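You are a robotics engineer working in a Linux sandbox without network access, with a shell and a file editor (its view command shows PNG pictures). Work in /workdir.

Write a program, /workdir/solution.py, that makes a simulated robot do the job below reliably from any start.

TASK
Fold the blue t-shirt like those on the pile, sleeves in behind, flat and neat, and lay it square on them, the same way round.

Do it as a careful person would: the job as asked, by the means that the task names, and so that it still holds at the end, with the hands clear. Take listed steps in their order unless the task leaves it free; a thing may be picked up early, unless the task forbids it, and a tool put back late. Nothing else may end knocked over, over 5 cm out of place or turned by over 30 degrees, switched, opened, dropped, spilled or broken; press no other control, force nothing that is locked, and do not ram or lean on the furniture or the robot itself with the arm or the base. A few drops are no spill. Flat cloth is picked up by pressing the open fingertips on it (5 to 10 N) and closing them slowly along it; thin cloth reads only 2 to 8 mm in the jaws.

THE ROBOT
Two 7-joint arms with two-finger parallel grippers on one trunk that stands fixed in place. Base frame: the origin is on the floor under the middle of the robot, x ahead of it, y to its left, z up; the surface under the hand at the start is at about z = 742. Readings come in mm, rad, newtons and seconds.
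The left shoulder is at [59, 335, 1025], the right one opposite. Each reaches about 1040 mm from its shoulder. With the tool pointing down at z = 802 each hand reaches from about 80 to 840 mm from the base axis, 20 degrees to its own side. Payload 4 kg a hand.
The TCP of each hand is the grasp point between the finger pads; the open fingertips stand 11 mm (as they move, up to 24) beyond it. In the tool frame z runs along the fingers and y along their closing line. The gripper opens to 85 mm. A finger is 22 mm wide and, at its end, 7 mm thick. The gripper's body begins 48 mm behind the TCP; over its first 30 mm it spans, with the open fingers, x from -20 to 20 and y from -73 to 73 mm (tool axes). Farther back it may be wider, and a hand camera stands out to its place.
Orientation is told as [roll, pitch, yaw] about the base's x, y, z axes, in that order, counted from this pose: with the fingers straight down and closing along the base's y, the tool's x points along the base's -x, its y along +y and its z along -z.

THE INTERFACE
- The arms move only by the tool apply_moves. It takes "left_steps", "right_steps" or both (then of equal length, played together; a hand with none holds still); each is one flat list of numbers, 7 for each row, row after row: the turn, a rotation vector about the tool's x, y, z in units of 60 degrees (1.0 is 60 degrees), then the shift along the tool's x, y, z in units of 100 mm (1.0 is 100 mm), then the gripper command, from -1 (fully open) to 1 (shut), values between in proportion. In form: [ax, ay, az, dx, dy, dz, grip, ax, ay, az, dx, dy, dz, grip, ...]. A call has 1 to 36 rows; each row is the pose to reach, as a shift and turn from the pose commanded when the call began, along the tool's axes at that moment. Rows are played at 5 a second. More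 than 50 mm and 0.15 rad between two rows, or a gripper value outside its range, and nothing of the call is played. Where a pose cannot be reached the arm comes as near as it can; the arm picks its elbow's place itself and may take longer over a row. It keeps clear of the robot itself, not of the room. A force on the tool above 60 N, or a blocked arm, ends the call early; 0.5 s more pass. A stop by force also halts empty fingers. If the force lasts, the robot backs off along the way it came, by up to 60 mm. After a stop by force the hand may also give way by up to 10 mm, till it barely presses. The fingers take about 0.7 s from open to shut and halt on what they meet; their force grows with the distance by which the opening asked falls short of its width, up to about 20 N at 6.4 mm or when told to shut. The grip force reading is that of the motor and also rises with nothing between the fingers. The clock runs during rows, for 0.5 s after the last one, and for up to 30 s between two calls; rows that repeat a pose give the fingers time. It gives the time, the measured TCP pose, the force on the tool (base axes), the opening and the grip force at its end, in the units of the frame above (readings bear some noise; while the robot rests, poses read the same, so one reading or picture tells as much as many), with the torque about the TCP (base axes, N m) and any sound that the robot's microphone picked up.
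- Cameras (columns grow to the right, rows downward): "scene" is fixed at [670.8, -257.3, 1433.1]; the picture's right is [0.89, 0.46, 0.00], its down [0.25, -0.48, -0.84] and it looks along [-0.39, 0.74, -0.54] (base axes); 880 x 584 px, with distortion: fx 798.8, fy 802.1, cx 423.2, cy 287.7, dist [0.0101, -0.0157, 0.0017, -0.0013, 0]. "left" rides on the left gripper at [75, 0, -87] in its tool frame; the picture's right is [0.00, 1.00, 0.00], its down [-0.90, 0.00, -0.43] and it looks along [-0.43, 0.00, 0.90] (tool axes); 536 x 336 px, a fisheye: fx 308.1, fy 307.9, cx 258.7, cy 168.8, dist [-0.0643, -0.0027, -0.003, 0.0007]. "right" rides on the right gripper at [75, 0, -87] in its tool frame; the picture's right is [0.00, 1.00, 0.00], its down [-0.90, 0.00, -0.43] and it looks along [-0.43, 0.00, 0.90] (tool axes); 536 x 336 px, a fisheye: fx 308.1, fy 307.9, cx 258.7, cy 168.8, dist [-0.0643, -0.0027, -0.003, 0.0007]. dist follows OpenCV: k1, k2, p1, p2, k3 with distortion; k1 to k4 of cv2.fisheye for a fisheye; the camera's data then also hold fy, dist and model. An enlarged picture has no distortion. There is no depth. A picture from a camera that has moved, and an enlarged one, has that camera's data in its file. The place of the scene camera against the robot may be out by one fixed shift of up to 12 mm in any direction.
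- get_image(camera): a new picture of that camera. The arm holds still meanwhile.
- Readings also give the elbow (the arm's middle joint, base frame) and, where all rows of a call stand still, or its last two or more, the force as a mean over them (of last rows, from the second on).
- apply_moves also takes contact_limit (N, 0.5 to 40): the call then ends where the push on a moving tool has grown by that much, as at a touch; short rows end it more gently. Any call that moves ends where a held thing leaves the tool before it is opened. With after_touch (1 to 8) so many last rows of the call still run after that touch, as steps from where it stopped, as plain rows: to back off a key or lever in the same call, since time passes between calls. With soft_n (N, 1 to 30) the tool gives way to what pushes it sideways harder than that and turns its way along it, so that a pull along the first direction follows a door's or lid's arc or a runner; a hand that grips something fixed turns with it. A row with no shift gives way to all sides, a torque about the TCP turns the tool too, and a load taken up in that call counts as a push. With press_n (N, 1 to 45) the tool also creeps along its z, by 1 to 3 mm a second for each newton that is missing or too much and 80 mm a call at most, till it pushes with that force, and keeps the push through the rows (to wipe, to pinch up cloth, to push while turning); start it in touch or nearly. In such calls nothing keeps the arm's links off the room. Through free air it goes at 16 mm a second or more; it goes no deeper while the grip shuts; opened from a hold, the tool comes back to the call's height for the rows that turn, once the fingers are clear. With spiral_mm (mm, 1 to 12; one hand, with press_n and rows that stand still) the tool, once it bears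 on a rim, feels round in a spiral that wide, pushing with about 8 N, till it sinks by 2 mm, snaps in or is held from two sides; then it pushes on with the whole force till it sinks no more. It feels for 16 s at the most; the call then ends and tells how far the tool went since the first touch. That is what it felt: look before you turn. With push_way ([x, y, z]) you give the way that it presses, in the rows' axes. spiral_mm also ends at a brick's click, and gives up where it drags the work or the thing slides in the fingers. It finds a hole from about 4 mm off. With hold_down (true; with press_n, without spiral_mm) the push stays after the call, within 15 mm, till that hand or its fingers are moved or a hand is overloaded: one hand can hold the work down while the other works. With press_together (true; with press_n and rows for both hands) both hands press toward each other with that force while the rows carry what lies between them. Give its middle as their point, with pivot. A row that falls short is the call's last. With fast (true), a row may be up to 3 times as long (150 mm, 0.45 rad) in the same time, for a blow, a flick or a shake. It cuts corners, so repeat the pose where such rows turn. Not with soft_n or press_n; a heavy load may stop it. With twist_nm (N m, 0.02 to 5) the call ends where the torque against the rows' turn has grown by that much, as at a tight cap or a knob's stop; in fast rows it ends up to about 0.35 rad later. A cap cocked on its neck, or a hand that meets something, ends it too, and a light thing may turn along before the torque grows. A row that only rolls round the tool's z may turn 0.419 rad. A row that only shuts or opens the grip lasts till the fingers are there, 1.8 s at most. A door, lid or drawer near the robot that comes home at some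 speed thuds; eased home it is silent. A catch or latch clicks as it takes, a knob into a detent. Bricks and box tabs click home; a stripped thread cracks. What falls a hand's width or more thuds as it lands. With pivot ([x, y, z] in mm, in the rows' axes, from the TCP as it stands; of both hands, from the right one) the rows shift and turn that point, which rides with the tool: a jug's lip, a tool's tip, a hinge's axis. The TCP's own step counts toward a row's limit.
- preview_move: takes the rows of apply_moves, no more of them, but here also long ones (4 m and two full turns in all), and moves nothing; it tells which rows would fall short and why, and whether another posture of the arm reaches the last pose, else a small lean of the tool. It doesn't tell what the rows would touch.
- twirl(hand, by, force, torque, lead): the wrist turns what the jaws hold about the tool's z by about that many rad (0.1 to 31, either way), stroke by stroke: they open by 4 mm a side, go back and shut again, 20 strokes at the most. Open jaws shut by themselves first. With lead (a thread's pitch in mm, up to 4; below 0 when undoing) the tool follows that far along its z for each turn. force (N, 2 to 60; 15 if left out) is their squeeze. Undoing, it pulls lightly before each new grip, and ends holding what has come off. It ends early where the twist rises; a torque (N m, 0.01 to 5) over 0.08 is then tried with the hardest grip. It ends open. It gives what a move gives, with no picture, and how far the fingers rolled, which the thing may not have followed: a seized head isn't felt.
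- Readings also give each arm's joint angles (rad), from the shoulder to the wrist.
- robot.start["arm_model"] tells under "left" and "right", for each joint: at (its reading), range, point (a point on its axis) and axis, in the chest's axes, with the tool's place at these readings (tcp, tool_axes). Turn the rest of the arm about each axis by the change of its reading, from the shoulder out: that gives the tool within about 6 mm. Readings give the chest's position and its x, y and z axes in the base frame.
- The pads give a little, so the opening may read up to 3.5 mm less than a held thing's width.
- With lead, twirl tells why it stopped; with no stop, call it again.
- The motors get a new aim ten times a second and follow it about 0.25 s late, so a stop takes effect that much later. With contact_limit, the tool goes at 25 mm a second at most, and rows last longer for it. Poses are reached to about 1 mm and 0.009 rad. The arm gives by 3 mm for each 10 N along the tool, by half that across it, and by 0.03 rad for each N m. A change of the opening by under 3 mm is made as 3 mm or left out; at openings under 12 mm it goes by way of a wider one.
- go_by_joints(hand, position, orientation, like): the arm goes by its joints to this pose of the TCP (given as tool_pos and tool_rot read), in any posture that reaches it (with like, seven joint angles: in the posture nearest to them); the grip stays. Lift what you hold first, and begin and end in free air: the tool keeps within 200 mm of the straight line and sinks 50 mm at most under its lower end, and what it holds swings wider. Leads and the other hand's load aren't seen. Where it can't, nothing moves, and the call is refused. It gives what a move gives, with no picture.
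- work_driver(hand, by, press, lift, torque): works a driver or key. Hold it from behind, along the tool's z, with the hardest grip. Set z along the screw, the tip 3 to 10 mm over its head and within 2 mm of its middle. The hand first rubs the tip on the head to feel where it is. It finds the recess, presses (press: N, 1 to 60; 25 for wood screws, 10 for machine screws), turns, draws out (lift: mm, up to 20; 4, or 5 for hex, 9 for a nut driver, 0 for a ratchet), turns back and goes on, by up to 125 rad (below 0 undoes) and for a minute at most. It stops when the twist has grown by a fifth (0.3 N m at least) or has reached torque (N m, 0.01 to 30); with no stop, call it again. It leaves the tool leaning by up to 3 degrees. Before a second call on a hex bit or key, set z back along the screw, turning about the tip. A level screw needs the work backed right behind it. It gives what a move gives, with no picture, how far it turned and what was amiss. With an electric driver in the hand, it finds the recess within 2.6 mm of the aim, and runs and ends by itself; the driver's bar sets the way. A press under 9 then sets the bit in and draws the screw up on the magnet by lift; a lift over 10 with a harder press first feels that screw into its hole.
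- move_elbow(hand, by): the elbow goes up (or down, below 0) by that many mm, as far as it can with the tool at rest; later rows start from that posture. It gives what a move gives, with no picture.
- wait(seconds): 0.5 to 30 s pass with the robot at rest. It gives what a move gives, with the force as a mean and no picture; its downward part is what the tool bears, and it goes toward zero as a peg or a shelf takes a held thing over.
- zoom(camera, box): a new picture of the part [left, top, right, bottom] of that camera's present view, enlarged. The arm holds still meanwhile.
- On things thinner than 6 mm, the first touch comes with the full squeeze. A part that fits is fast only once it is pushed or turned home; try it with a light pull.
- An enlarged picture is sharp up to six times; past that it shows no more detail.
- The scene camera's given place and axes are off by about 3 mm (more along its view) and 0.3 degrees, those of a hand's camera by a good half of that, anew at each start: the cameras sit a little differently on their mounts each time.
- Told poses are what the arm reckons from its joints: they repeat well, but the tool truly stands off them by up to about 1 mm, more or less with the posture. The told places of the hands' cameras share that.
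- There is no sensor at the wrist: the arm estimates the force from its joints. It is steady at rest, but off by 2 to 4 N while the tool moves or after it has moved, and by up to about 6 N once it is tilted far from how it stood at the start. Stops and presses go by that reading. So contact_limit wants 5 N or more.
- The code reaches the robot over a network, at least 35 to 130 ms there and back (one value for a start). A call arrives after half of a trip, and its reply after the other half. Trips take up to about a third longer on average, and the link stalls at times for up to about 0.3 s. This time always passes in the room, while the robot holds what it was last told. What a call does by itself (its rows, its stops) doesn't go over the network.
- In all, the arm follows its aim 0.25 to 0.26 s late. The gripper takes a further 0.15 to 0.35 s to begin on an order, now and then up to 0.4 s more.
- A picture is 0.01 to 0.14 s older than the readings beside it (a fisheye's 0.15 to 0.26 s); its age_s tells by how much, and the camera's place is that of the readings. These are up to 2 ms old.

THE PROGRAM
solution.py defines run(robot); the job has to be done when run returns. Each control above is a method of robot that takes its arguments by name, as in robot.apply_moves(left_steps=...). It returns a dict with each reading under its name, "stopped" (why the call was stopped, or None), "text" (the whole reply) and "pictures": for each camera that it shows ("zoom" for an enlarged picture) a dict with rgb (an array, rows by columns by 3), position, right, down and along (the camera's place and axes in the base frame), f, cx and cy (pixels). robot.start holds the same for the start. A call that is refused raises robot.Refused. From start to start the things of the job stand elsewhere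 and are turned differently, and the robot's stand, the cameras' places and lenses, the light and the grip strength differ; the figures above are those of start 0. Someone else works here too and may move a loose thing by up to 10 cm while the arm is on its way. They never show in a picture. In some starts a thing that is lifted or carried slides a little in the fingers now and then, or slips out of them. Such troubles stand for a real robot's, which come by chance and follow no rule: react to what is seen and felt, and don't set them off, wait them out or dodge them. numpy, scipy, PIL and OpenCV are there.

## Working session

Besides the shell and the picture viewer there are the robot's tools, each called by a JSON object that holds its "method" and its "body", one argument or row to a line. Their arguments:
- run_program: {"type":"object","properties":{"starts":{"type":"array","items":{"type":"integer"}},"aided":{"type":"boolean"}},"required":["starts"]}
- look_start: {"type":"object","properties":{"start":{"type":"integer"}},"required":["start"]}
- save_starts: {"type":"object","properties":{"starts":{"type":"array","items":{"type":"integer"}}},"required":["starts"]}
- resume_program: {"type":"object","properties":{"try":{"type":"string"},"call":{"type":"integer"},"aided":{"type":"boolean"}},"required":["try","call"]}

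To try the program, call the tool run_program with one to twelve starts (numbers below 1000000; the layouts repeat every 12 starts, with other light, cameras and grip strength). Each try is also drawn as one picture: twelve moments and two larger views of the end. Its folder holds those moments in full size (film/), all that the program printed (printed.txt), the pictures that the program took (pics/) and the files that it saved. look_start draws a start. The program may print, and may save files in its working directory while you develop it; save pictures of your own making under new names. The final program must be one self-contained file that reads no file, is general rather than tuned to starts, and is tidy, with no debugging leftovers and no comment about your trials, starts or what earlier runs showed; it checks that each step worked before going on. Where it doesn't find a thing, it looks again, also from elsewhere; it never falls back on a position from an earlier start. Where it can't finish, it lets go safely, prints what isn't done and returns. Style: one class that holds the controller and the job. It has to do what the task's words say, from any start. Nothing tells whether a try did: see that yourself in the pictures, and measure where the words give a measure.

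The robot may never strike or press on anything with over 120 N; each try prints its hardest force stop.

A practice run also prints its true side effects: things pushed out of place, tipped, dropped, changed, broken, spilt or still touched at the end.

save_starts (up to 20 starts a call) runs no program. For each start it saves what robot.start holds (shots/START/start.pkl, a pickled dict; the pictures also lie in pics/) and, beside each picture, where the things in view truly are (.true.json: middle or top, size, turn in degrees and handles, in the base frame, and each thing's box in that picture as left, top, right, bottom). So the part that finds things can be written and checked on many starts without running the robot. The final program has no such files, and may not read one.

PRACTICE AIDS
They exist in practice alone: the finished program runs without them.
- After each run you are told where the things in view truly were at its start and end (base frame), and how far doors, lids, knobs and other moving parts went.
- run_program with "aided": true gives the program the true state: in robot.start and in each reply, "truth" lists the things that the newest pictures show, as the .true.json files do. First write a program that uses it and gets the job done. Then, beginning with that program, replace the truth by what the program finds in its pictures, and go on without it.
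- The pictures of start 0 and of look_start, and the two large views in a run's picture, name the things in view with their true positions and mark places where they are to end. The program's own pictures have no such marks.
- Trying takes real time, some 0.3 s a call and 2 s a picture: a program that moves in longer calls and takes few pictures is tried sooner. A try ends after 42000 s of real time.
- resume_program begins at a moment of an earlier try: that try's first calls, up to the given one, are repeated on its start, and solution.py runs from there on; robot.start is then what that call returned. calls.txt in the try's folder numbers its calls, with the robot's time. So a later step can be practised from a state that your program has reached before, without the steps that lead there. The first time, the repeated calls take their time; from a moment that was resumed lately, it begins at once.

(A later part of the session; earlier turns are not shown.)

View /workdir/v/a.png

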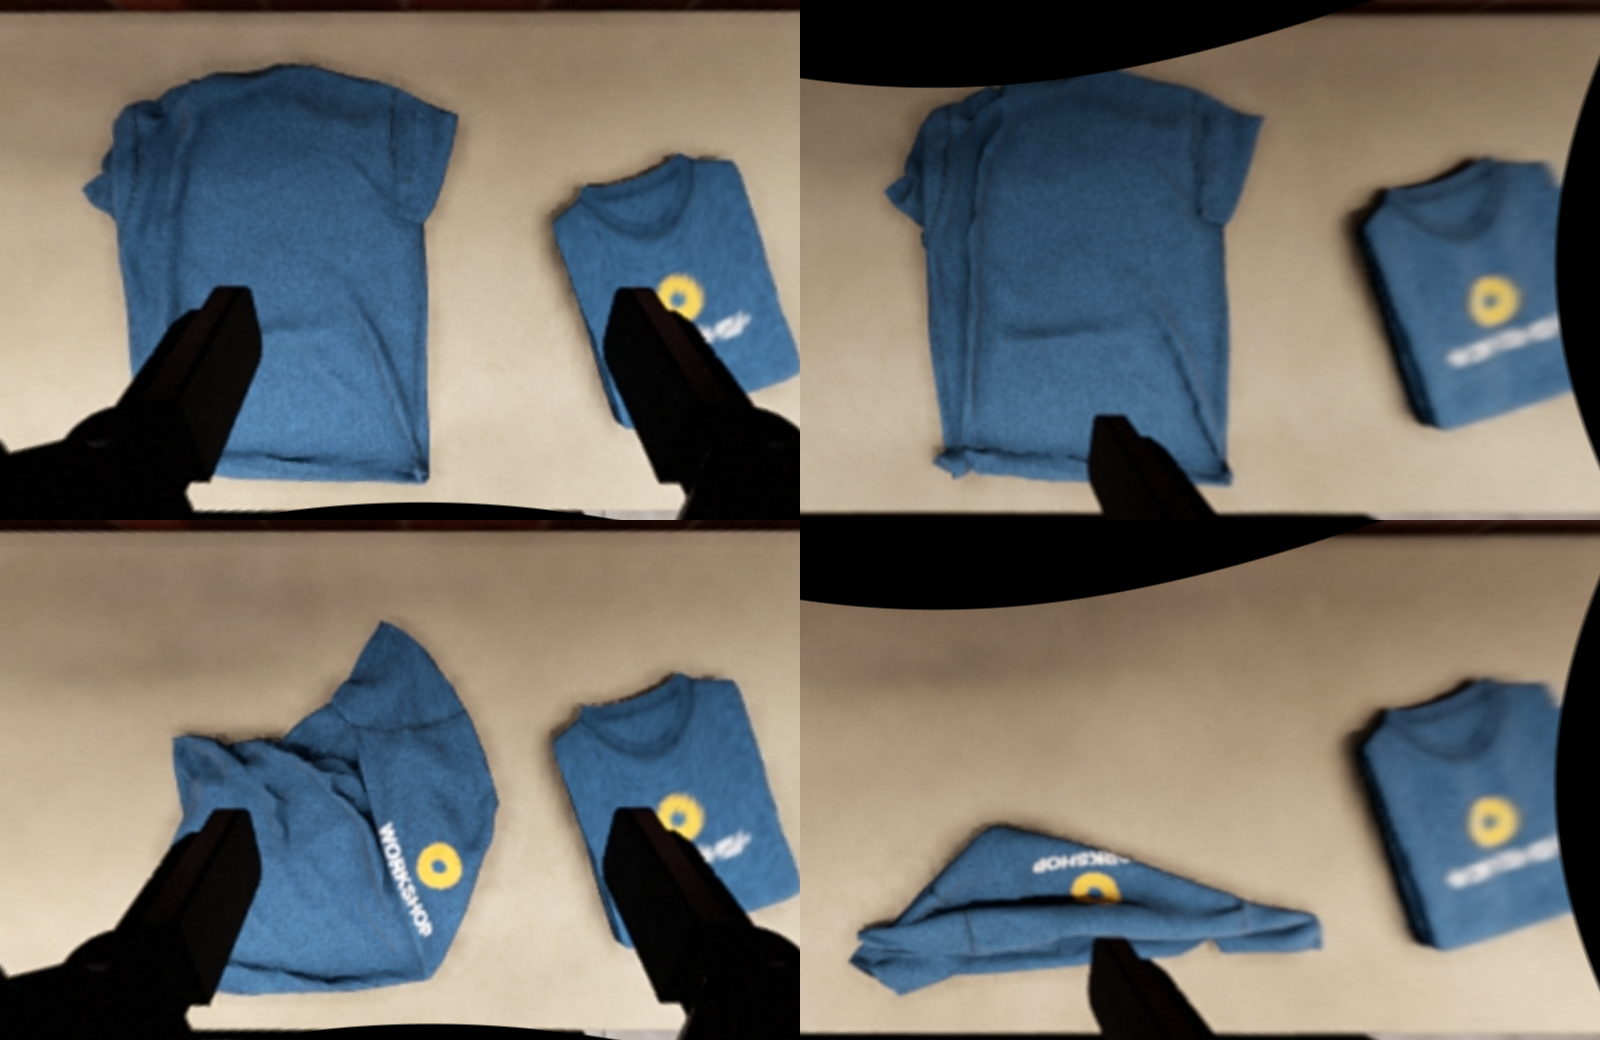

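View /workdir/runs/006_start7/film.png

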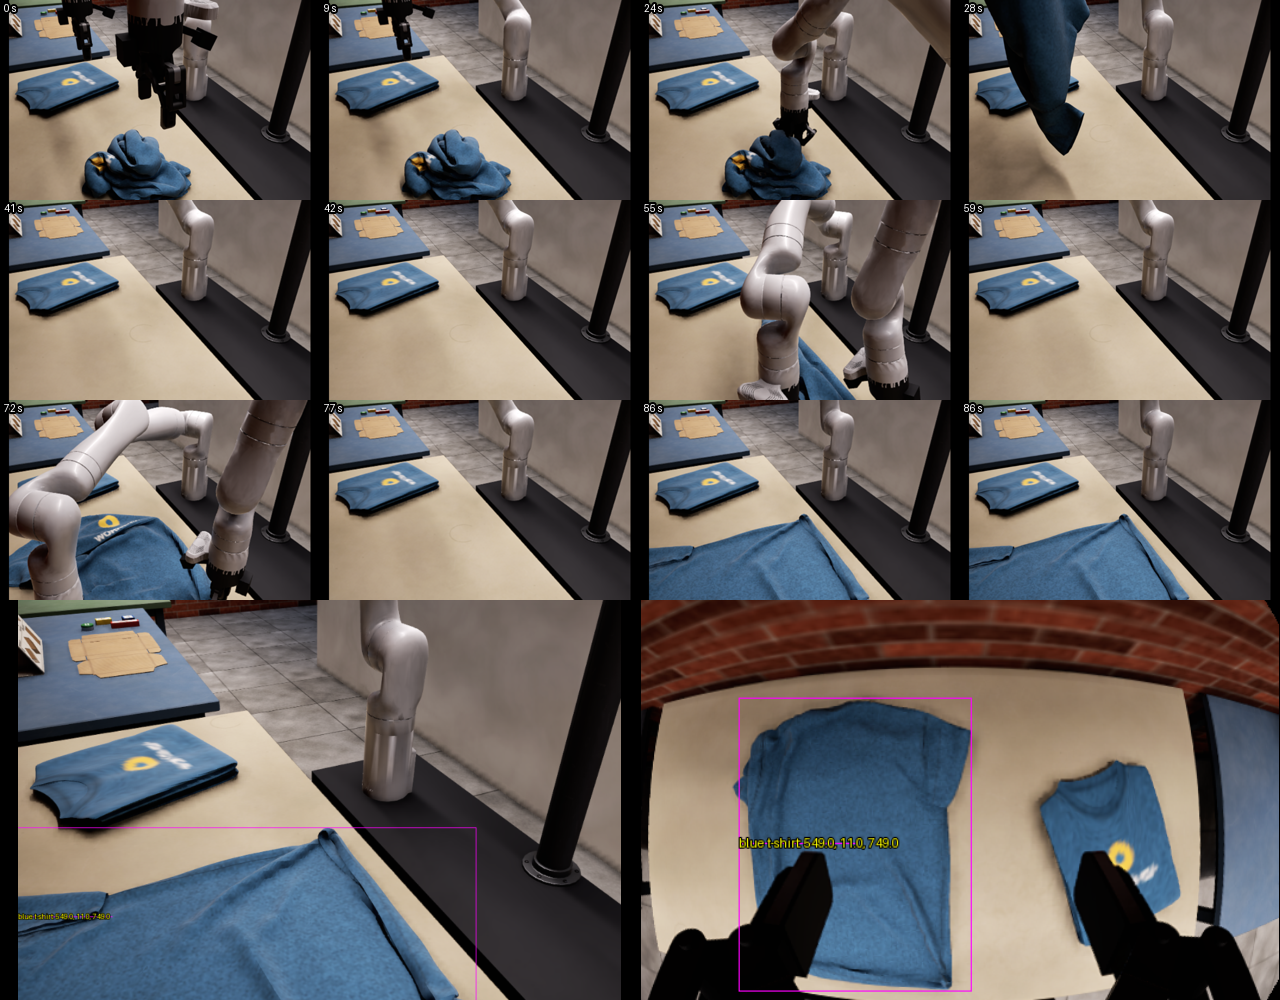

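```bash
cd /workdir; for r in 31 67 19; do echo == $r; grep -E "truth|held" runs/006_start$r/log.txt | cut -c1-150; done; python3 - <<'E'
import cv2,glob,numpy as np,os
rows=[]
for r in (31,67,19,13,1):
    fs=[f for f in sorted(glob.glob(f'/workdir/runs/006_start{r}/pics/*.png')) if int(os.path.basename(f)[:3])>7 and 'scene' not in f][:5]
    ims=[]
    for f in fs:
        im=cv2.resize(cv2.imread(f),(360,226),interpolation=cv2.INTER_AREA); cv2.putText(im,f'{r} '+os.path.basename(f)[:-4],(3,15),0,.5,(0,255,255),2); ims.append(im)
    while len(ims)<5: ims.append(np.zeros((226,360,3),np.uint8))
    rows.append(np.hstack(ims))
cv2.imwrite('/workdir/v/a.png',np.vstack(rows))
E
```

```text
== 31
   truth [[428.0, 47.0, 744.0], [528.0, -15.0, 744.0], [545.0, -134.0, 1016.0], [567.0, -134.0, 1027.0]] [511.0, -120.0, 1385.0] 0.11 1385.0
   truth [[430.0, 64.0, 744.0], [540.0, -12.0, 743.0], [519.0, 70.0, 783.0], [537.0, 87.0, 768.0]] [498.0, 400.0, 809.0] 0.21 831.0
   truth [[557.0, 67.0, 1279.0], [583.0, 64.0, 1310.0], [559.0, 239.0, 1250.0], [609.0, 206.0, 1235.0]] [549.0, 116.0, 1056.0] 0.09 1523.0
   truth [[507.0, -434.0, 755.0], [502.0, -458.0, 783.0], [531.0, -300.0, 801.0], [606.0, -271.0, 745.0]] [511.0, -175.0, 753.0] 0.21 852.0
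held 1 trailing 3
[  1315s t=53.3] go n=12 dt=2.6 err [0. 0. 0.] [0. 0. 0.] | l:[673, 262, 975] F[-3.0, -0.9, -1.9] w0.0 g17.7 r:[664, -337, 980] F[-0.7, -1.6, 0.3] w2.
   truth [[673.0, -404.0, 841.0], [704.0, -417.0, 865.0], [587.0, -302.0, 766.0], [691.0, -187.0, 771.0]] [787.0, -219.0, 753.0] 0.12 1063.0
   truth [[477.0, -415.0, 778.0], [403.0, -433.0, 763.0], [515.0, -374.0, 743.0], [553.0, -234.0, 743.0]] [711.0, -341.0, 755.0] 0.21 829.0
== 67
   truth [[467.0, 55.0, 744.0], [514.0, -40.0, 743.0], [602.0, -150.0, 1033.0], [577.0, -135.0, 1023.0]] [512.0, -120.0, 1383.0] 0.1 1383.0
   truth [[475.0, 82.0, 744.0], [514.0, -27.0, 743.0], [556.0, 80.0, 769.0], [531.0, 76.0, 763.0]] [499.0, 401.0, 808.0] 0.23 827.0
   truth [[607.0, 125.0, 1387.0], [528.0, 56.0, 1326.0], [492.0, 232.0, 1194.0], [578.0, 228.0, 1270.0]] [582.0, 125.0, 1084.0] 0.09 1532.0
   truth [[502.0, -472.0, 782.0], [371.0, -446.0, 743.0], [475.0, -215.0, 785.0], [596.0, -276.0, 762.0]] [528.0, -188.0, 748.0] 0.21 846.0
held 0 trailing 2
[  1511s t=52.9] go n=12 dt=2.1 err [0. 0. 0.] [0. 0. 0.] | l:[616, 146, 924] F[0.1, 0.2, 0.2] w0.0 g21.5 r:[624, -384, 940] F[0.8, 1.1, -1.6] w6.1 g1
   truth [[711.0, -421.0, 910.0], [629.0, -450.0, 926.0], [756.0, -286.0, 758.0], [755.0, -325.0, 749.0]] [627.0, -176.0, 744.0] 0.13 1084.0
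   truth [[434.0, -442.0, 754.0], [305.0, -442.0, 753.0], [647.0, -372.0, 793.0], [666.0, -462.0, 789.0]] [698.0, -269.0, 744.0] 0.28 821.0
== 19
   truth [[477.0, -250.0, 1213.0], [507.0, -175.0, 1406.0], [527.0, -140.0, 1515.0], [564.0, -98.0, 821.0]] [474.0, -201.0, 1135.0] 0.08 1516.0
   truth [[548.0, 263.0, 772.0], [523.0, 452.0, 757.0], [512.0, 542.0, 786.0], [488.0, -47.0, 744.0]] [475.0, 181.0, 760.0] 0.29 813.0
held 2 trailing 3
   truth [[876.0, 37.0, 1223.0], [835.0, 247.0, 1233.0], [812.0, 336.0, 1254.0], [802.0, -345.0, 1262.0]] [808.0, -45.0, 1214.0] 0.17 1276.0
   truth [[353.0, 16.0, 781.0], [344.0, 224.0, 787.0], [323.0, 307.0, 780.0], [342.0, -337.0, 762.0]] [350.0, -54.0, 758.0] 0.28 793.0
   truth [[816.0, -142.0, 1380.0], [812.0, 131.0, 1386.0], [756.0, 157.0, 1320.0], [880.0, 13.0, 835.0]] [826.0, 23.0, 1151.0] 0.1 1389.0
   truth [[750.0, 164.0, 792.0], [602.0, 250.0, 743.0], [675.0, 326.0, 759.0], [797.0, -55.0, 748.0]] [716.0, 31.0, 796.0] 0.22 836.0
   truth [[848.0, -197.0, 1381.0], [834.0, 174.0, 1336.0], [910.0, -116.0, 1202.0], [912.0, -190.0, 909.0]] [802.0, -212.0, 1223.0] 0.16 1386.0
   truth [[271.0, -186.0, 794.0], [241.0, 192.0, 744.0], [440.0, -116.0, 758.0], [598.0, -166.0, 749.0]] [338.0, -229.0, 748.0] 0.29 806.0
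```

View /workdir/v/a.png

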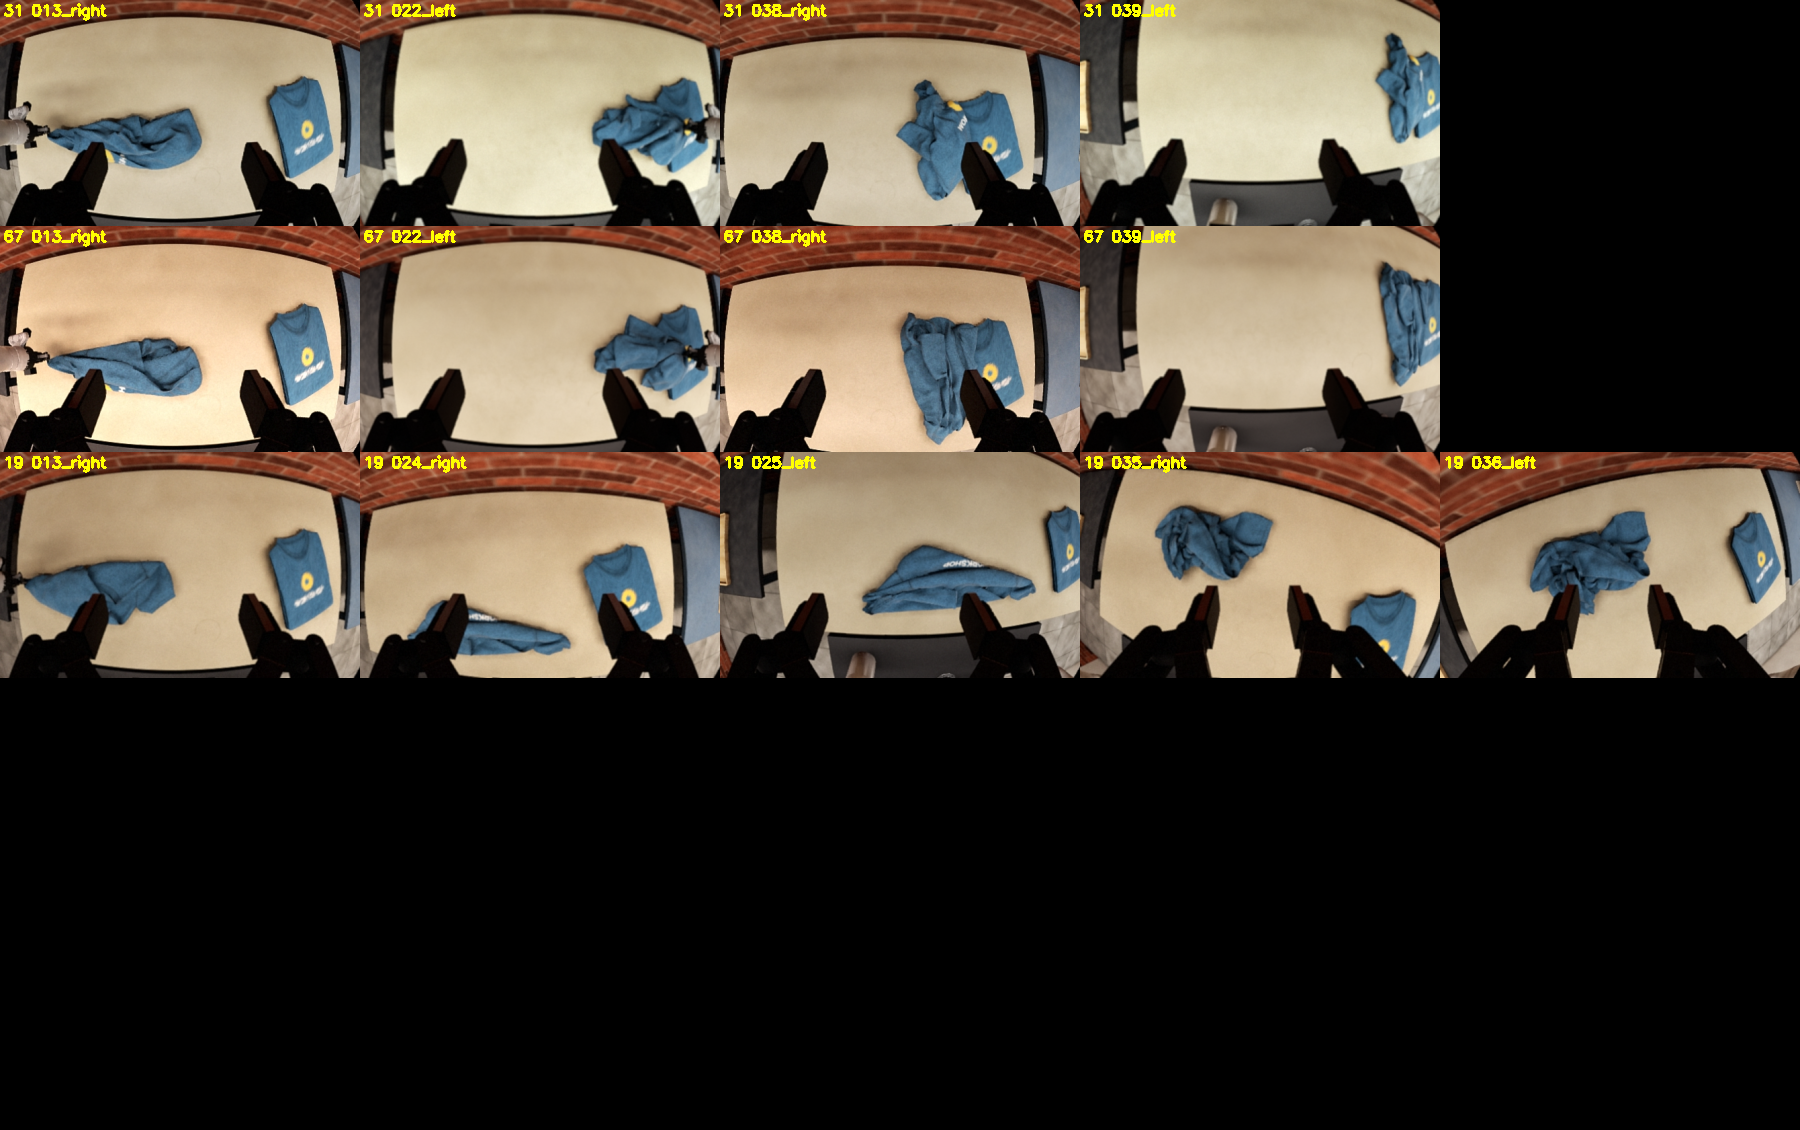

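```bash
cd /workdir
cat > dev/jit.py <<'E'
"""tiny Python-subset -> x86-64 SSE compiler. Every float is a 4-vector (scalars broadcast); all variables are statics."""
import ast, ctypes, mmap, struct, numpy as np
IR = [0, 1, 2, 6, 7]
class Jit:
    def __init__(s, size=1 << 26):
        raw = np.zeros(size + 64, np.uint8); o = -raw.ctypes.data % 64; s.mem = raw[o:o + size]
        s.top = 1 << 16; s.arr = {}; s.var = {}; s.nv = 0; s.const = {}; s.b = bytearray(); s.fn = {}
    def array(s, name, kind, n):
        nb = n * (16 if kind == "v" else 4); a = s.mem[s.top:s.top + nb].view(np.int32 if kind == "i" else np.float32)
        s.arr[name] = (kind, s.top); s.top += (nb + 63) // 64 * 64 + 192
        a = a.reshape(-1, 4) if kind == "v" else a; setattr(s, name, a); return a
    def slot(s): s.nv += 16; return s.nv
    def set(s, **kw):
        for k, v in kw.items():
            t = "i" if isinstance(v, (int, np.integer)) else "f"
            if k not in s.var: s.var[k] = (t, s.slot())
            t, o = s.var[k]
            if t == "i": s.mem[o:o + 4].view(np.int32)[0] = v
            else: s.mem[o:o + 16].view(np.float32)[:] = v if np.ndim(v) == 0 else (list(v) + [0])[:4]
    def get(s, k):
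        t, o = s.var[k]; return int(s.mem[o:o + 4].view(np.int32)[0]) if t == "i" else s.mem[o:o + 16].view(np.float32).copy()
    def e(s, *b): s.b += bytes(b)
    def m(s, op, r, disp, idx=None, sc=0):
        s.e(*op); s.e(0x83 | r << 3) if idx is None else s.e(0x84 | r << 3, sc << 6 | idx << 3 | 3); s.b += struct.pack("<i", disp)
    def rr(s, op, a, b, *imm): s.e(*op, 0xC0 | a << 3 | b, *imm)
    def ty(s, n):
        if isinstance(n, ast.Constant): return "i" if isinstance(n.value, int) else "f"
        if isinstance(n, ast.Name): return s.var[n.id][0]
        if isinstance(n, ast.Subscript): return "i" if s.arr[n.value.id][0] == "i" else "f"
        if isinstance(n, ast.BinOp): return "i" if s.ty(n.left) == s.ty(n.right) == "i" else "f"
        if isinstance(n, ast.UnaryOp): return s.ty(n.operand)
        if isinstance(n, ast.Call): return "i" if n.func.id == "int" else "f"
        return "f"
    def cst(s, v):
        if v not in s.const: o = s.const[v] = s.slot(); s.mem[o:o + 16].view(np.float32)[:] = v
        return s.const[v]
    def addr(s, n, d, k):
        kind, off = s.arr[n.value.id]; ix = n.slice; sz = 16 if kind == "v" else 4
        if isinstance(ix, ast.BinOp) and isinstance(ix.op, ast.Add) and isinstance(ix.right, ast.Constant): off += ix.right.value * sz; ix = ix.left
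        s.gi(ix, d, k)
        if kind == "v": s.rr([0x01], IR[k], IR[k])
        return kind, (off, IR[k], 3 if kind == "v" else 2)
    def gi(s, n, d, k):
        r = IR[k]
        if isinstance(n, ast.Constant): s.e(0xB8 + r); s.b += struct.pack("<i", n.value)
        elif isinstance(n, ast.Name): assert s.var[n.id][0] == "i", n.id; s.m([0x8B], r, s.var[n.id][1])
        elif isinstance(n, ast.Subscript): s.m([0x8B], r, *s.addr(n, d, k)[1])
        elif isinstance(n, ast.UnaryOp): s.gi(n.operand, d, k); s.rr([0xF7], 3, r)
        elif isinstance(n, ast.Call): s.gf(n.args[0], d, k); s.rr([0xF3, 0x0F, 0x2C], r, d)
        else:
            s.gi(n.left, d, k); s.gi(n.right, d, k + 1)
            s.rr({ast.Add: [0x03], ast.Sub: [0x2B], ast.Mult: [0x0F, 0xAF], ast.BitAnd: [0x23], ast.BitXor: [0x33]}[type(n.op)], r, IR[k + 1])
    def memf(s, n):
        if isinstance(n, ast.Constant): return s.cst(float(n.value))
        if isinstance(n, ast.Name) and s.var[n.id][0] == "f": return s.var[n.id][1]
    def bin(s, op, a, b, d, k, *imm):
        s.gf(a, d, k); o = s.memf(b)
        if o is not None: s.m(op, d, o); s.e(*imm)
        else: s.gf(b, d + 1, k); s.rr(op, d, d + 1, *imm)
    def gf(s, n, d, k):
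        assert d < 8; o = s.memf(n); SH = [0x0F, 0xC6]; MV = [0x0F, 0x28]
        if o is not None: s.m(MV, d, o)
        elif s.ty(n) == "i": s.gi(n, d, k); s.rr([0x0F, 0x57], d, d); s.rr([0xF3, 0x0F, 0x2A], d, IR[k]); s.rr(SH, d, d, 0)
        elif isinstance(n, ast.Subscript):
            kind, a = s.addr(n, d, k); s.m(MV if kind == "v" else [0xC4, 0xE2, 0x79, 0x18], d, *a)
        elif isinstance(n, ast.Attribute): s.gf(n.value, d, k); s.rr(SH, d, d, 0x55 * "xyzw".index(n.attr))
        elif isinstance(n, ast.UnaryOp): s.gf(n.operand, d, k); s.m([0x0F, 0x59], d, s.cst(-1.0))
        elif isinstance(n, ast.BinOp): s.bin([0x0F, {ast.Add: 0x58, ast.Sub: 0x5C, ast.Mult: 0x59, ast.Div: 0x5E}[type(n.op)]], n.left, n.right, d, k)
        else:
            f, a = n.func.id, n.args
            if f in ("min", "max"): s.bin([0x0F, 0x5D if f == "min" else 0x5F], *a, d, k)
            elif f == "sqrt": s.gf(a[0], d, k); s.rr([0x0F, 0x51], d, d)
            elif f == "abs": s.gf(a[0], d, k); s.rr(MV, d + 1, d); s.m([0x0F, 0x59], d + 1, s.cst(-1.0)); s.rr([0x0F, 0x5F], d, d + 1)
            elif f == "dot":
                s.bin([0x0F, 0x59], *a, d, k); P = [0x66, 0x0F, 0x70]
                s.rr(P, d + 1, d, 0xB1); s.rr([0x0F, 0x58], d, d + 1); s.rr(P, d + 1, d, 0x4E); s.rr([0x0F, 0x58], d, d + 1)
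            elif f == "cross":
                P = [0x66, 0x0F, 0x70]; s.gf(a[0], d, k); s.gf(a[1], d + 1, k)
                s.rr(P, d + 2, d + 1, 0xC9); s.rr([0x0F, 0x59], d + 2, d); s.rr(P, d, d, 0xC9); s.rr([0x0F, 0x59], d, d + 1); s.rr([0x0F, 0x5C], d + 2, d); s.rr(P, d, d + 2, 0xC9)
            else: raise ValueError(f)
    def jmp(s, cc=None): s.e(0xE9) if cc is None else s.e(0x0F, cc); s.b += b"\0\0\0\0"; return len(s.b)
    def fix(s, js, to=None):
        for j in js: s.b[j - 4:j] = struct.pack("<i", (len(s.b) if to is None else to) - j)
    def unless(s, t):
        if isinstance(t, ast.BoolOp): assert isinstance(t.op, ast.And); return [j for v in t.values for j in s.unless(v)]
        a, b, op = t.left, t.comparators[0], type(t.ops[0])
        if s.ty(a) == s.ty(b) == "i":
            s.gi(a, 0, 0); s.gi(b, 0, 1); s.rr([0x3B], 0, 1)
            return [s.jmp({ast.Lt: 0x8D, ast.Gt: 0x8E, ast.LtE: 0x8F, ast.GtE: 0x8C, ast.Eq: 0x85, ast.NotEq: 0x84}[op])]
        s.bin([0x0F, 0x2E], a, b, 0, 0); return [s.jmp({ast.Lt: 0x83, ast.Gt: 0x86, ast.LtE: 0x87, ast.GtE: 0x82}[op])]
    def assign(s, t, v):
        if isinstance(t, ast.Name):
            if t.id not in s.var: s.var[t.id] = (s.ty(v), s.slot())
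            k, o = s.var[t.id]
            if k == "i": assert s.ty(v) == "i", t.id; s.gi(v, 0, 0); s.m([0x89], 0, o)
            else: s.gf(v, 0, 0); s.m([0x0F, 0x29], 0, o)
        elif s.arr[t.value.id][0] == "i": s.gi(v, 0, 0); s.m([0x89], 0, *s.addr(t, 0, 1)[1])
        else: s.gf(v, 0, 0); kind, a = s.addr(t, 1, 0); s.m([0x0F, 0x29] if kind == "v" else [0xF3, 0x0F, 0x11], 0, *a)
    def block(s, body):
        for n in body:
            if isinstance(n, ast.Assign): s.assign(n.targets[0], n.value)
            elif isinstance(n, ast.AugAssign): s.assign(n.target, ast.BinOp(n.target, n.op, n.value))
            elif isinstance(n, ast.If):
                js = s.unless(n.test); s.block(n.body)
                if n.orelse: j = s.jmp(); s.fix(js); s.block(n.orelse); s.fix([j])
                else: s.fix(js)
            elif isinstance(n, ast.While): top = len(s.b); js = s.unless(n.test); s.block(n.body); s.fix([s.jmp()], top); s.fix(js)
            elif isinstance(n, ast.For):
                a = n.iter.args; a = [ast.Constant(0)] + a if len(a) == 1 else a; s.assign(n.target, a[0])
                s.block([ast.While(ast.Compare(n.target, [ast.Lt()], [a[1]]), n.body + [ast.AugAssign(n.target, ast.Add(), ast.Constant(1))], [])])
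            elif isinstance(n, ast.Expr): s.e(0xE8); s.b += struct.pack("<i", s.fn[n.value.func.id] - len(s.b) - 4)
            else: raise ValueError(ast.dump(n))
    def compile(s, src):
        entry = {}
        for f in ast.parse(src).body:
            s.fn[f.name] = len(s.b); s.block(f.body); s.e(0xC3); entry[f.name] = len(s.b)
            s.e(0x53, 0x48, 0xBB); s.b += struct.pack("<Q", s.mem.ctypes.data)
            s.e(0x0F, 0xAE, 0x1B, 0xC7, 0x43, 4, 0xC0, 0x9F, 0, 0, 0x0F, 0xAE, 0x53, 4)   # flush denormals
            s.e(0xE8); s.b += struct.pack("<i", s.fn[f.name] - len(s.b) - 4); s.e(0x0F, 0xAE, 0x13, 0x5B, 0xC3)
        s.code = mmap.mmap(-1, len(s.b) + 16, prot=7); s.code.write(s.b); base = ctypes.addressof(ctypes.c_char.from_buffer(s.code))
        for k, o in entry.items(): setattr(s, k, ctypes.CFUNCTYPE(None)(base + o))
E
cat > dev/cloth.py <<'E'
import numpy as np, cv2
from scipy.spatial import Delaunay
from jit import Jit
SRC = '''
def broad():
    for i in range(N):
        q = X[i] * 0.04 + 200.0
        k = (int(q.x) * 7919 + int(q.y) * 613 + int(q.z) * 37) & 16383
        CELL[i] = k
        HEAD[k] = -1
    for i in range(N):
        k = CELL[i]
        NEXT[i] = HEAD[k]
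        HEAD[k] = i
    NP = 0
    for t in range(NT):
        a = T[t * 3]; b = T[t * 3 + 1]; c = T[t * 3 + 2]
        xa = X[a]; xb = X[b]; xc = X[c]; m = (xa + xb + xc) * 0.33333; vm = (V[a] + V[b] + V[c]) * 0.33333; um = (U[a] + U[b] + U[c]) * 0.33333
        n = cross(xb - xa, xc - xa); n = n / sqrt(dot(n, n) + 1e-6)
        lo = (min(min(xa, xb), xc) - H - 4.0) * 0.04 + 200.0; hi = (max(max(xa, xb), xc) + H + 4.0) * 0.04 + 201.0
        START[t] = NP
        if dot(hi - lo, hi - lo) < 80.0:
          for ix in range(int(lo.x), int(hi.x)):
            for iy in range(int(lo.y), int(hi.y)):
                for iz in range(int(lo.z), int(hi.z)):
                    k = (ix * 7919 + iy * 613 + iz * 37) & 16383
                    i = HEAD[k]
                    while i >= 0:
                        d = U[i] - um
                        if dot(d, d) > EXCL:
                            d = X[i] - m; dv = V[i] - vm; mar = H + 0.7 + sqrt(dot(dv, dv)) * TB
                            if dot(d, d) < (RT[t] + mar * 0.7) * (RT[t] + mar * 0.7) and abs(dot(d, n)) < mar and NP < 60000:
                                PAIR[NP] = i; NP += 1
                        i = NEXT[i]
    START[NT] = NP
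    for i in range(N):
        HEAD[CELL[i]] = -1
def collide():
    for t in range(NT):
        if START[t + 1] > START[t]:
            a = T[t * 3]; b = T[t * 3 + 1]; c = T[t * 3 + 2]
            xa = X[a]; e1 = X[b] - xa; e2 = X[c] - xa; n = cross(e1, e2); r = 1.0 / (dot(n, n) + 1.0)
            g1 = cross(e2, n) * r; g2 = cross(n, e1) * r
            for k in range(START[t], START[t + 1]):
                i = PAIR[k]; d = X[i] - xa
                wb = max(dot(d, g1), 0.0); wc = max(dot(d, g2), 0.0); r = 1.0 / max(wb + wc, 1.0); wb = wb * r; wc = wc * r
                d = d - e1 * wb - e2 * wc; l = dot(d, d)
                if l < H * H:
                    wa = 1.0 - wb - wc; l = sqrt(l) + 1e-4; d = d / l; pen = min((H - l) * KC, 0.25)
                    dv = X[i] - P[i] - (X[a] - P[a]) * wa - (X[b] - P[b]) * wb - (X[c] - P[c]) * wc
                    vn = dot(dv, d); dv = dv - d * vn; pen = max(pen - vn * 0.3, 0.0)
                    d = (d * pen - dv * min(0.7, MUC * pen / (sqrt(dot(dv, dv)) + 1e-6))) / (1.0 + wa * wa + wb * wb + wc * wc)
                    X[i] += d; X[a] -= d * wa; X[b] -= d * wb; X[c] -= d * wc
def step():
    for it in range(NS):
        if (it & 3) == 0:
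            for i in range(N):
                F[i] = G - V[i] * DRAG
            for k in range(NB):
                a = B[k * 4]; b = B[k * 4 + 1]; c = B[k * 4 + 2]; i = B[k * 4 + 3]; q = BW[k]
                wa = q.x; wb = q.y; wc = q.z; r = q.w; xa = X[a]; vm = V[a]
                d = ((X[b] - xa) * wb + (X[c] - xa) * wc + (X[i] - xa) * r) * KB + ((V[b] - vm) * wb + (V[c] - vm) * wc + (V[i] - vm) * r) * KD
                F[a] -= d * wa; F[b] -= d * wb; F[c] -= d * wc; F[i] -= d * r
        if (it & 15) == 0:
            broad()
        for i in range(N):
            q = X[i]; P[i] = q; X[i] = q + (V[i] + F[i] * DT) * DT
        for k in range(NE):
            a = E[k * 2]; b = E[k * 2 + 1]; xa = X[a]; xb = X[b]; d = xb - xa
            r = 0.5 - 0.5 * EL[k] / sqrt(dot(d, d) + 1e-6)
            d = d * max(r * KS, r * KCOMP)
            X[a] = xa + d; X[b] = xb - d
        collide()
        for k in range(NA):
            i = AI[k]; q = AP[k] + AV[k] * (it + 1); d = q - X[i]; AF[k] += d; X[i] = q
        for i in range(N):
            q = X[i]; pen = H * 0.4 - q.z
            if pen > 0.0 and pen < 8.0 and q.x > TLO.x and q.y > TLO.y and q.x < THI.x and q.y < THI.y:
                dv = (q - P[i]) * XY
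                q = q + EZ * pen - dv * min(1.0, MUT * pen / (sqrt(dot(dv, dv)) + 1e-7))
            pen += BH
            if pen > 0.0:
                d = q - BC; wa = dot(d, BU); wb = dot(d, BV); wc = BL - abs(wa); r = BWD - abs(wb)
                if wc > 0.0 and r > 0.0:
                    n = EZ
                    if wc < pen:
                        pen = wc; n = BU * (wa / abs(wa))
                    if r < pen:
                        pen = r; n = BV * (wb / abs(wb))
                    pen = min(pen, 0.5); dv = q - P[i] - BD; dv = dv - n * dot(dv, n)
                    q = q + n * pen - dv * min(1.0, MUC * pen / (sqrt(dot(dv, dv)) + 1e-7))
            if q.z < -740.0:
                q = P[i]
            X[i] = q; V[i] = (q - P[i]) * IDT
        BC += BD
def raster():
    for t in range(RN):
        xa = RP[t * 3]; e1 = RP[t * 3 + 1] - xa; e2 = RP[t * 3 + 2] - xa
        r = e1.x * e2.y - e1.y * e2.x
        lo = max(xa + min(min(e1, e2), 0.0), 0.0); hi = min(xa + max(max(e1, e2), 0.0) + 1.0, SIZE)
        if abs(r) > 1e-6:
            for iy in range(int(lo.y), int(hi.y)):
                for ix in range(int(lo.x), int(hi.x)):
                    wa = ix - xa.x; l = iy - xa.y; wb = (wa * e2.y - l * e2.x) / r; wc = (e1.x * l - e1.y * wa) / r
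                    if wb > -0.001 and wc > -0.001 and wb + wc < 1.001:
                        l = (xa + e1 * wb + e2 * wc).z; k = iy * 536 + ix
                        if l < ZB[k]:
                            ZB[k] = l; RO[k] = RA[t * 3] * (1.0 - wb - wc) + RA[t * 3 + 1] * wb + RA[t * 3 + 2] * wc
'''
HALF = [(0, 0), (230, 0), (230, 372), (290, 385), (357, 536), (230, 595), (85, 640), (45, 622), (0, 618)]
def mesh(sp=18.0):
    out = np.array(HALF + [(-x, y) for x, y in HALF[-2:0:-1]], float); pts = []
    for a, b in zip(out, np.roll(out, -1, 0)):
        n = max(1, round(np.linalg.norm(b - a) / sp)); pts += [a + (b - a) * i / n for i in range(n)]
    c = out.astype(np.float32); rng = np.random.default_rng(0); nb = len(pts)
    for j in range(1, 50):
        for i in range(-25, 26):
            p = ((i + j % 2 / 2) * sp, j * sp * .866)
            if cv2.pointPolygonTest(c, p, True) > .55 * sp: pts.append(np.array(p) + rng.normal(0, .8, 2))
    U = np.array(pts)
    for it in range(3):
        T = Delaunay(U).simplices; T = T[[cv2.pointPolygonTest(c, tuple(U[t].mean(0)), True) > 1 for t in T]]
        if it < 2:
            S = np.zeros_like(U); n = np.zeros(len(U))
            for k in range(3): np.add.at(S, T[:, k], U[T].sum(1) - U[T[:, k]]); np.add.at(n, T[:, k], 2)
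            U[nb:] = .6 * U[nb:] + .4 * (S / n[:, None])[nb:]
    return U, T[np.argsort(U[T].mean(1) @ [1, 40])]
class Cloth(Jit):
    def __init__(s, sp=18.0, KB=12000., KD=12., MUC=.8, MUT=.7, H=5., KCOMP=.03, DRAG=.6):
        super().__init__(1 << 24); U, T = mesh(sp); s.uv, s.tri = U, T; N = len(U); ed = {}
        for t in T:
            for k in range(3): ed.setdefault(tuple(sorted((t[k], t[(k + 1) % 3]))), []).append(t[(k + 2) % 3])
        def colour(L):
            groups = []
            for e in L:
                for g, used in groups:
                    if not used & set(e): g.append(e); used |= set(e); break
                else: groups.append(([e], set(e)))
            return np.array([e for g, _ in groups for e in g])
        E = colour(list(ed)); B = colour([(*e, *o) for e, o in ed.items() if len(o) == 2])
        W = np.array([np.linalg.svd(np.c_[U[b], np.ones(4)].T)[2][-1] for b in B])
        for k in "XPVFU": s.array(k, "v", N)
        for k, kind, n in (("CELL", "i", N), ("NEXT", "i", N), ("HEAD", "i", 16384), ("T", "i", T.size), ("START", "i", len(T) + 1), ("PAIR", "i", 60001), ("RT", "f", len(T)), ("B", "i", B.size), ("BW", "v", len(B)), ("E", "i", E.size), ("EL", "f", len(E)),
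                           ("AI", "i", 200), ("AP", "v", 200), ("AV", "v", 200), ("AF", "v", 200), ("RP", "v", 15000), ("RA", "v", 15000), ("RO", "v", 536 * 336), ("ZB", "f", 536 * 336)): s.array(k, kind, n)
        s.HEAD[:] = -1; s.U[:, :2] = U; s.T[:] = T.ravel(); s.B[:] = B.ravel(); s.BW[:] = W; s.E[:] = E.ravel(); s.EL[:] = np.linalg.norm(U[E[:, 0]] - U[E[:, 1]], axis=1)
        s.RT[:] = np.linalg.norm(U[T] - U[T].mean(1)[:, None], axis=2).max(1); s.dt = dt = 1 / 1600
        s.set(N=N, NT=len(T), NB=len(B), NE=len(E), NA=0, NS=32, RN=0, DT=dt, IDT=1 / dt, H=H, TB=16 * dt, EXCL=(.95 * sp) ** 2, KC=.15, KS=1., KCOMP=KCOMP, KB=KB, KD=KD, MUC=MUC, MUT=MUT, DRAG=DRAG, G=[0, 0, -9810.],
              XY=[1., 1, 0], EZ=[0, 0, 1.], TLO=[0., -2000, 0], THI=[2000., 2000, 0], BH=40., BC=[5000., 0, 0], BU=[1., 0, 0], BV=[0, 1., 0], BL=188., BWD=145., BD=[0., 0, 0], SIZE=[536., 336, 0])
        s.compile(SRC)
        s.key = [int(np.argmin(np.linalg.norm(U - p, axis=1))) for p in ((-230, 0), (230, 0), (357, 536), (-357, 536), (0, 620))]
    def advance(s, idx=(), target=None):
        """20 ms; idx vertices go to target (z from the table)"""
        n = len(idx); s.set(NA=n)
        if n: s.AI[:n] = idx; s.AP[:n] = s.X[idx]; s.AV[:n, :3] = (target - s.X[idx, :3]) / 32; s.AF[:n] = 0
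        s.step()
        return -s.AF[:n, :3] / 32 / s.dt ** 2 * .16e-3 / len(s.uv)
    def draw(s, tris, attrs):
        n = len(tris); s.RP[:3 * n, :3] = tris.reshape(-1, 3); s.RA[:3 * n] = attrs.reshape(-1, 4); s.set(RN=n); s.ZB[:] = 1e9; s.RO[:] = 0; s.raster()
        return s.RO.reshape(336, 536, 4), s.ZB.reshape(336, 536)
E
cat > dev/tc.py <<'E'
import sys,time; sys.path.insert(0,'/workdir/dev')
from cloth import *
def view(c,side=False):
    X=c.X[:,:3].astype(float); T=c.tri; n=np.cross(X[T[:,1]]-X[T[:,0]],X[T[:,2]]-X[T[:,0]]); vn=np.zeros_like(X)
    for k in range(3): np.add.at(vn,T[:,k],n)
    vn/=np.linalg.norm(vn,axis=1)[:,None]+1e-9
    p=np.c_[268-X[:,1]/2.6,330-X[:,2]/2.6,X[:,0]] if side else np.c_[268-X[:,1]/2.6,168-(X[:,0]-550)/2.6,-X[:,2]]
    l=np.array([-.8,.4,.45]) if side else np.array([-.4,.4,.82]); A=np.zeros((len(T),3,4)); A[...,0]=(.3+.7*abs(vn@l))[T]; A[...,1]=((n[:,0]<0) if side else (n[:,2]>0))[:,None]
    o,z=c.draw(p[T],A); im=np.where((z<1e8)[...,None],o[...,:1]*np.where(o[...,1:2]>.5,[230,140,70],[200,170,60]),[150,175,195]); return im.astype(np.uint8)
if __name__=="__main__":
  rows=[]
  for kw in (dict(KB=3000.,KD=6.),dict(KB=12000.),dict(KB=40000.)):
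    c=Cloth(**kw); print(len(c.uv)); c.X[:,0]=c.uv[:,1]+250; c.X[:,1]=c.uv[:,0]; c.X[:,2]=2
    def mv(idx,to,T):
        a=c.X[idx,:3].copy(); n=int(T*50)
        for i in range(n): f=c.advance(idx,a+(np.array(to)-a)*min(1,(i+1)/(n-15)))
        return f
    t=time.time(); ims=[]; k=c.key
    print(mv([k[0]],[[500,0,850]],4),c.X[:,2].min()); ims.append(view(c,1))
    mv([k[0]],[[500,50,100]],3); mv([],np.zeros((0,3)),1); ims.append(view(c)); print(c.X[:,2].max(),c.get("NP"))
    print(mv([k[0],k[2]],[[800,385,520],[800,-385,520]],4)); ims.append(view(c,1))
    mv([k[0],k[2]],[[300,385,10],[300,-385,10]],2.5); mv([],np.zeros((0,3)),1); ims.append(view(c)); print(time.time()-t,'for 15.5 s',abs(c.V).max())
    rows.append(np.hstack([i[:,68:468] for i in ims]))
  cv2.imwrite('/workdir/v/a.png',np.vstack(rows))
E
python3 dev/tc.py
```

```text
1205
[[ 0.01924663 -0.03020885 -1.4242588 ]] 30.08514
74.1251 4033
[[ 0.03978864 -0.9796421  -0.87954617]
 [ 0.04840573  1.0218232  -0.90363526]]
4.533550500869751 for 15.5 s 25.76294
1205
[[-0.00600558  0.00178219 -1.4738278 ]] 27.690884
61.829044 4593
[[ 0.08949559 -0.88062245 -0.8365353 ]
 [ 0.05653981  0.8691202  -0.7961028 ]]
4.46039891242981 for 15.5 s 93.43414
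1205
[[ 0.02880446 -0.02889358 -1.9433687 ]] 53.12301
19.155334 13788
[[ 0.02956626 -1.0465119  -1.0096662 ]
 [ 0.04117155  1.1609557  -0.9586145 ]]
9.076817989349365 for 15.5 s 4644.104
```

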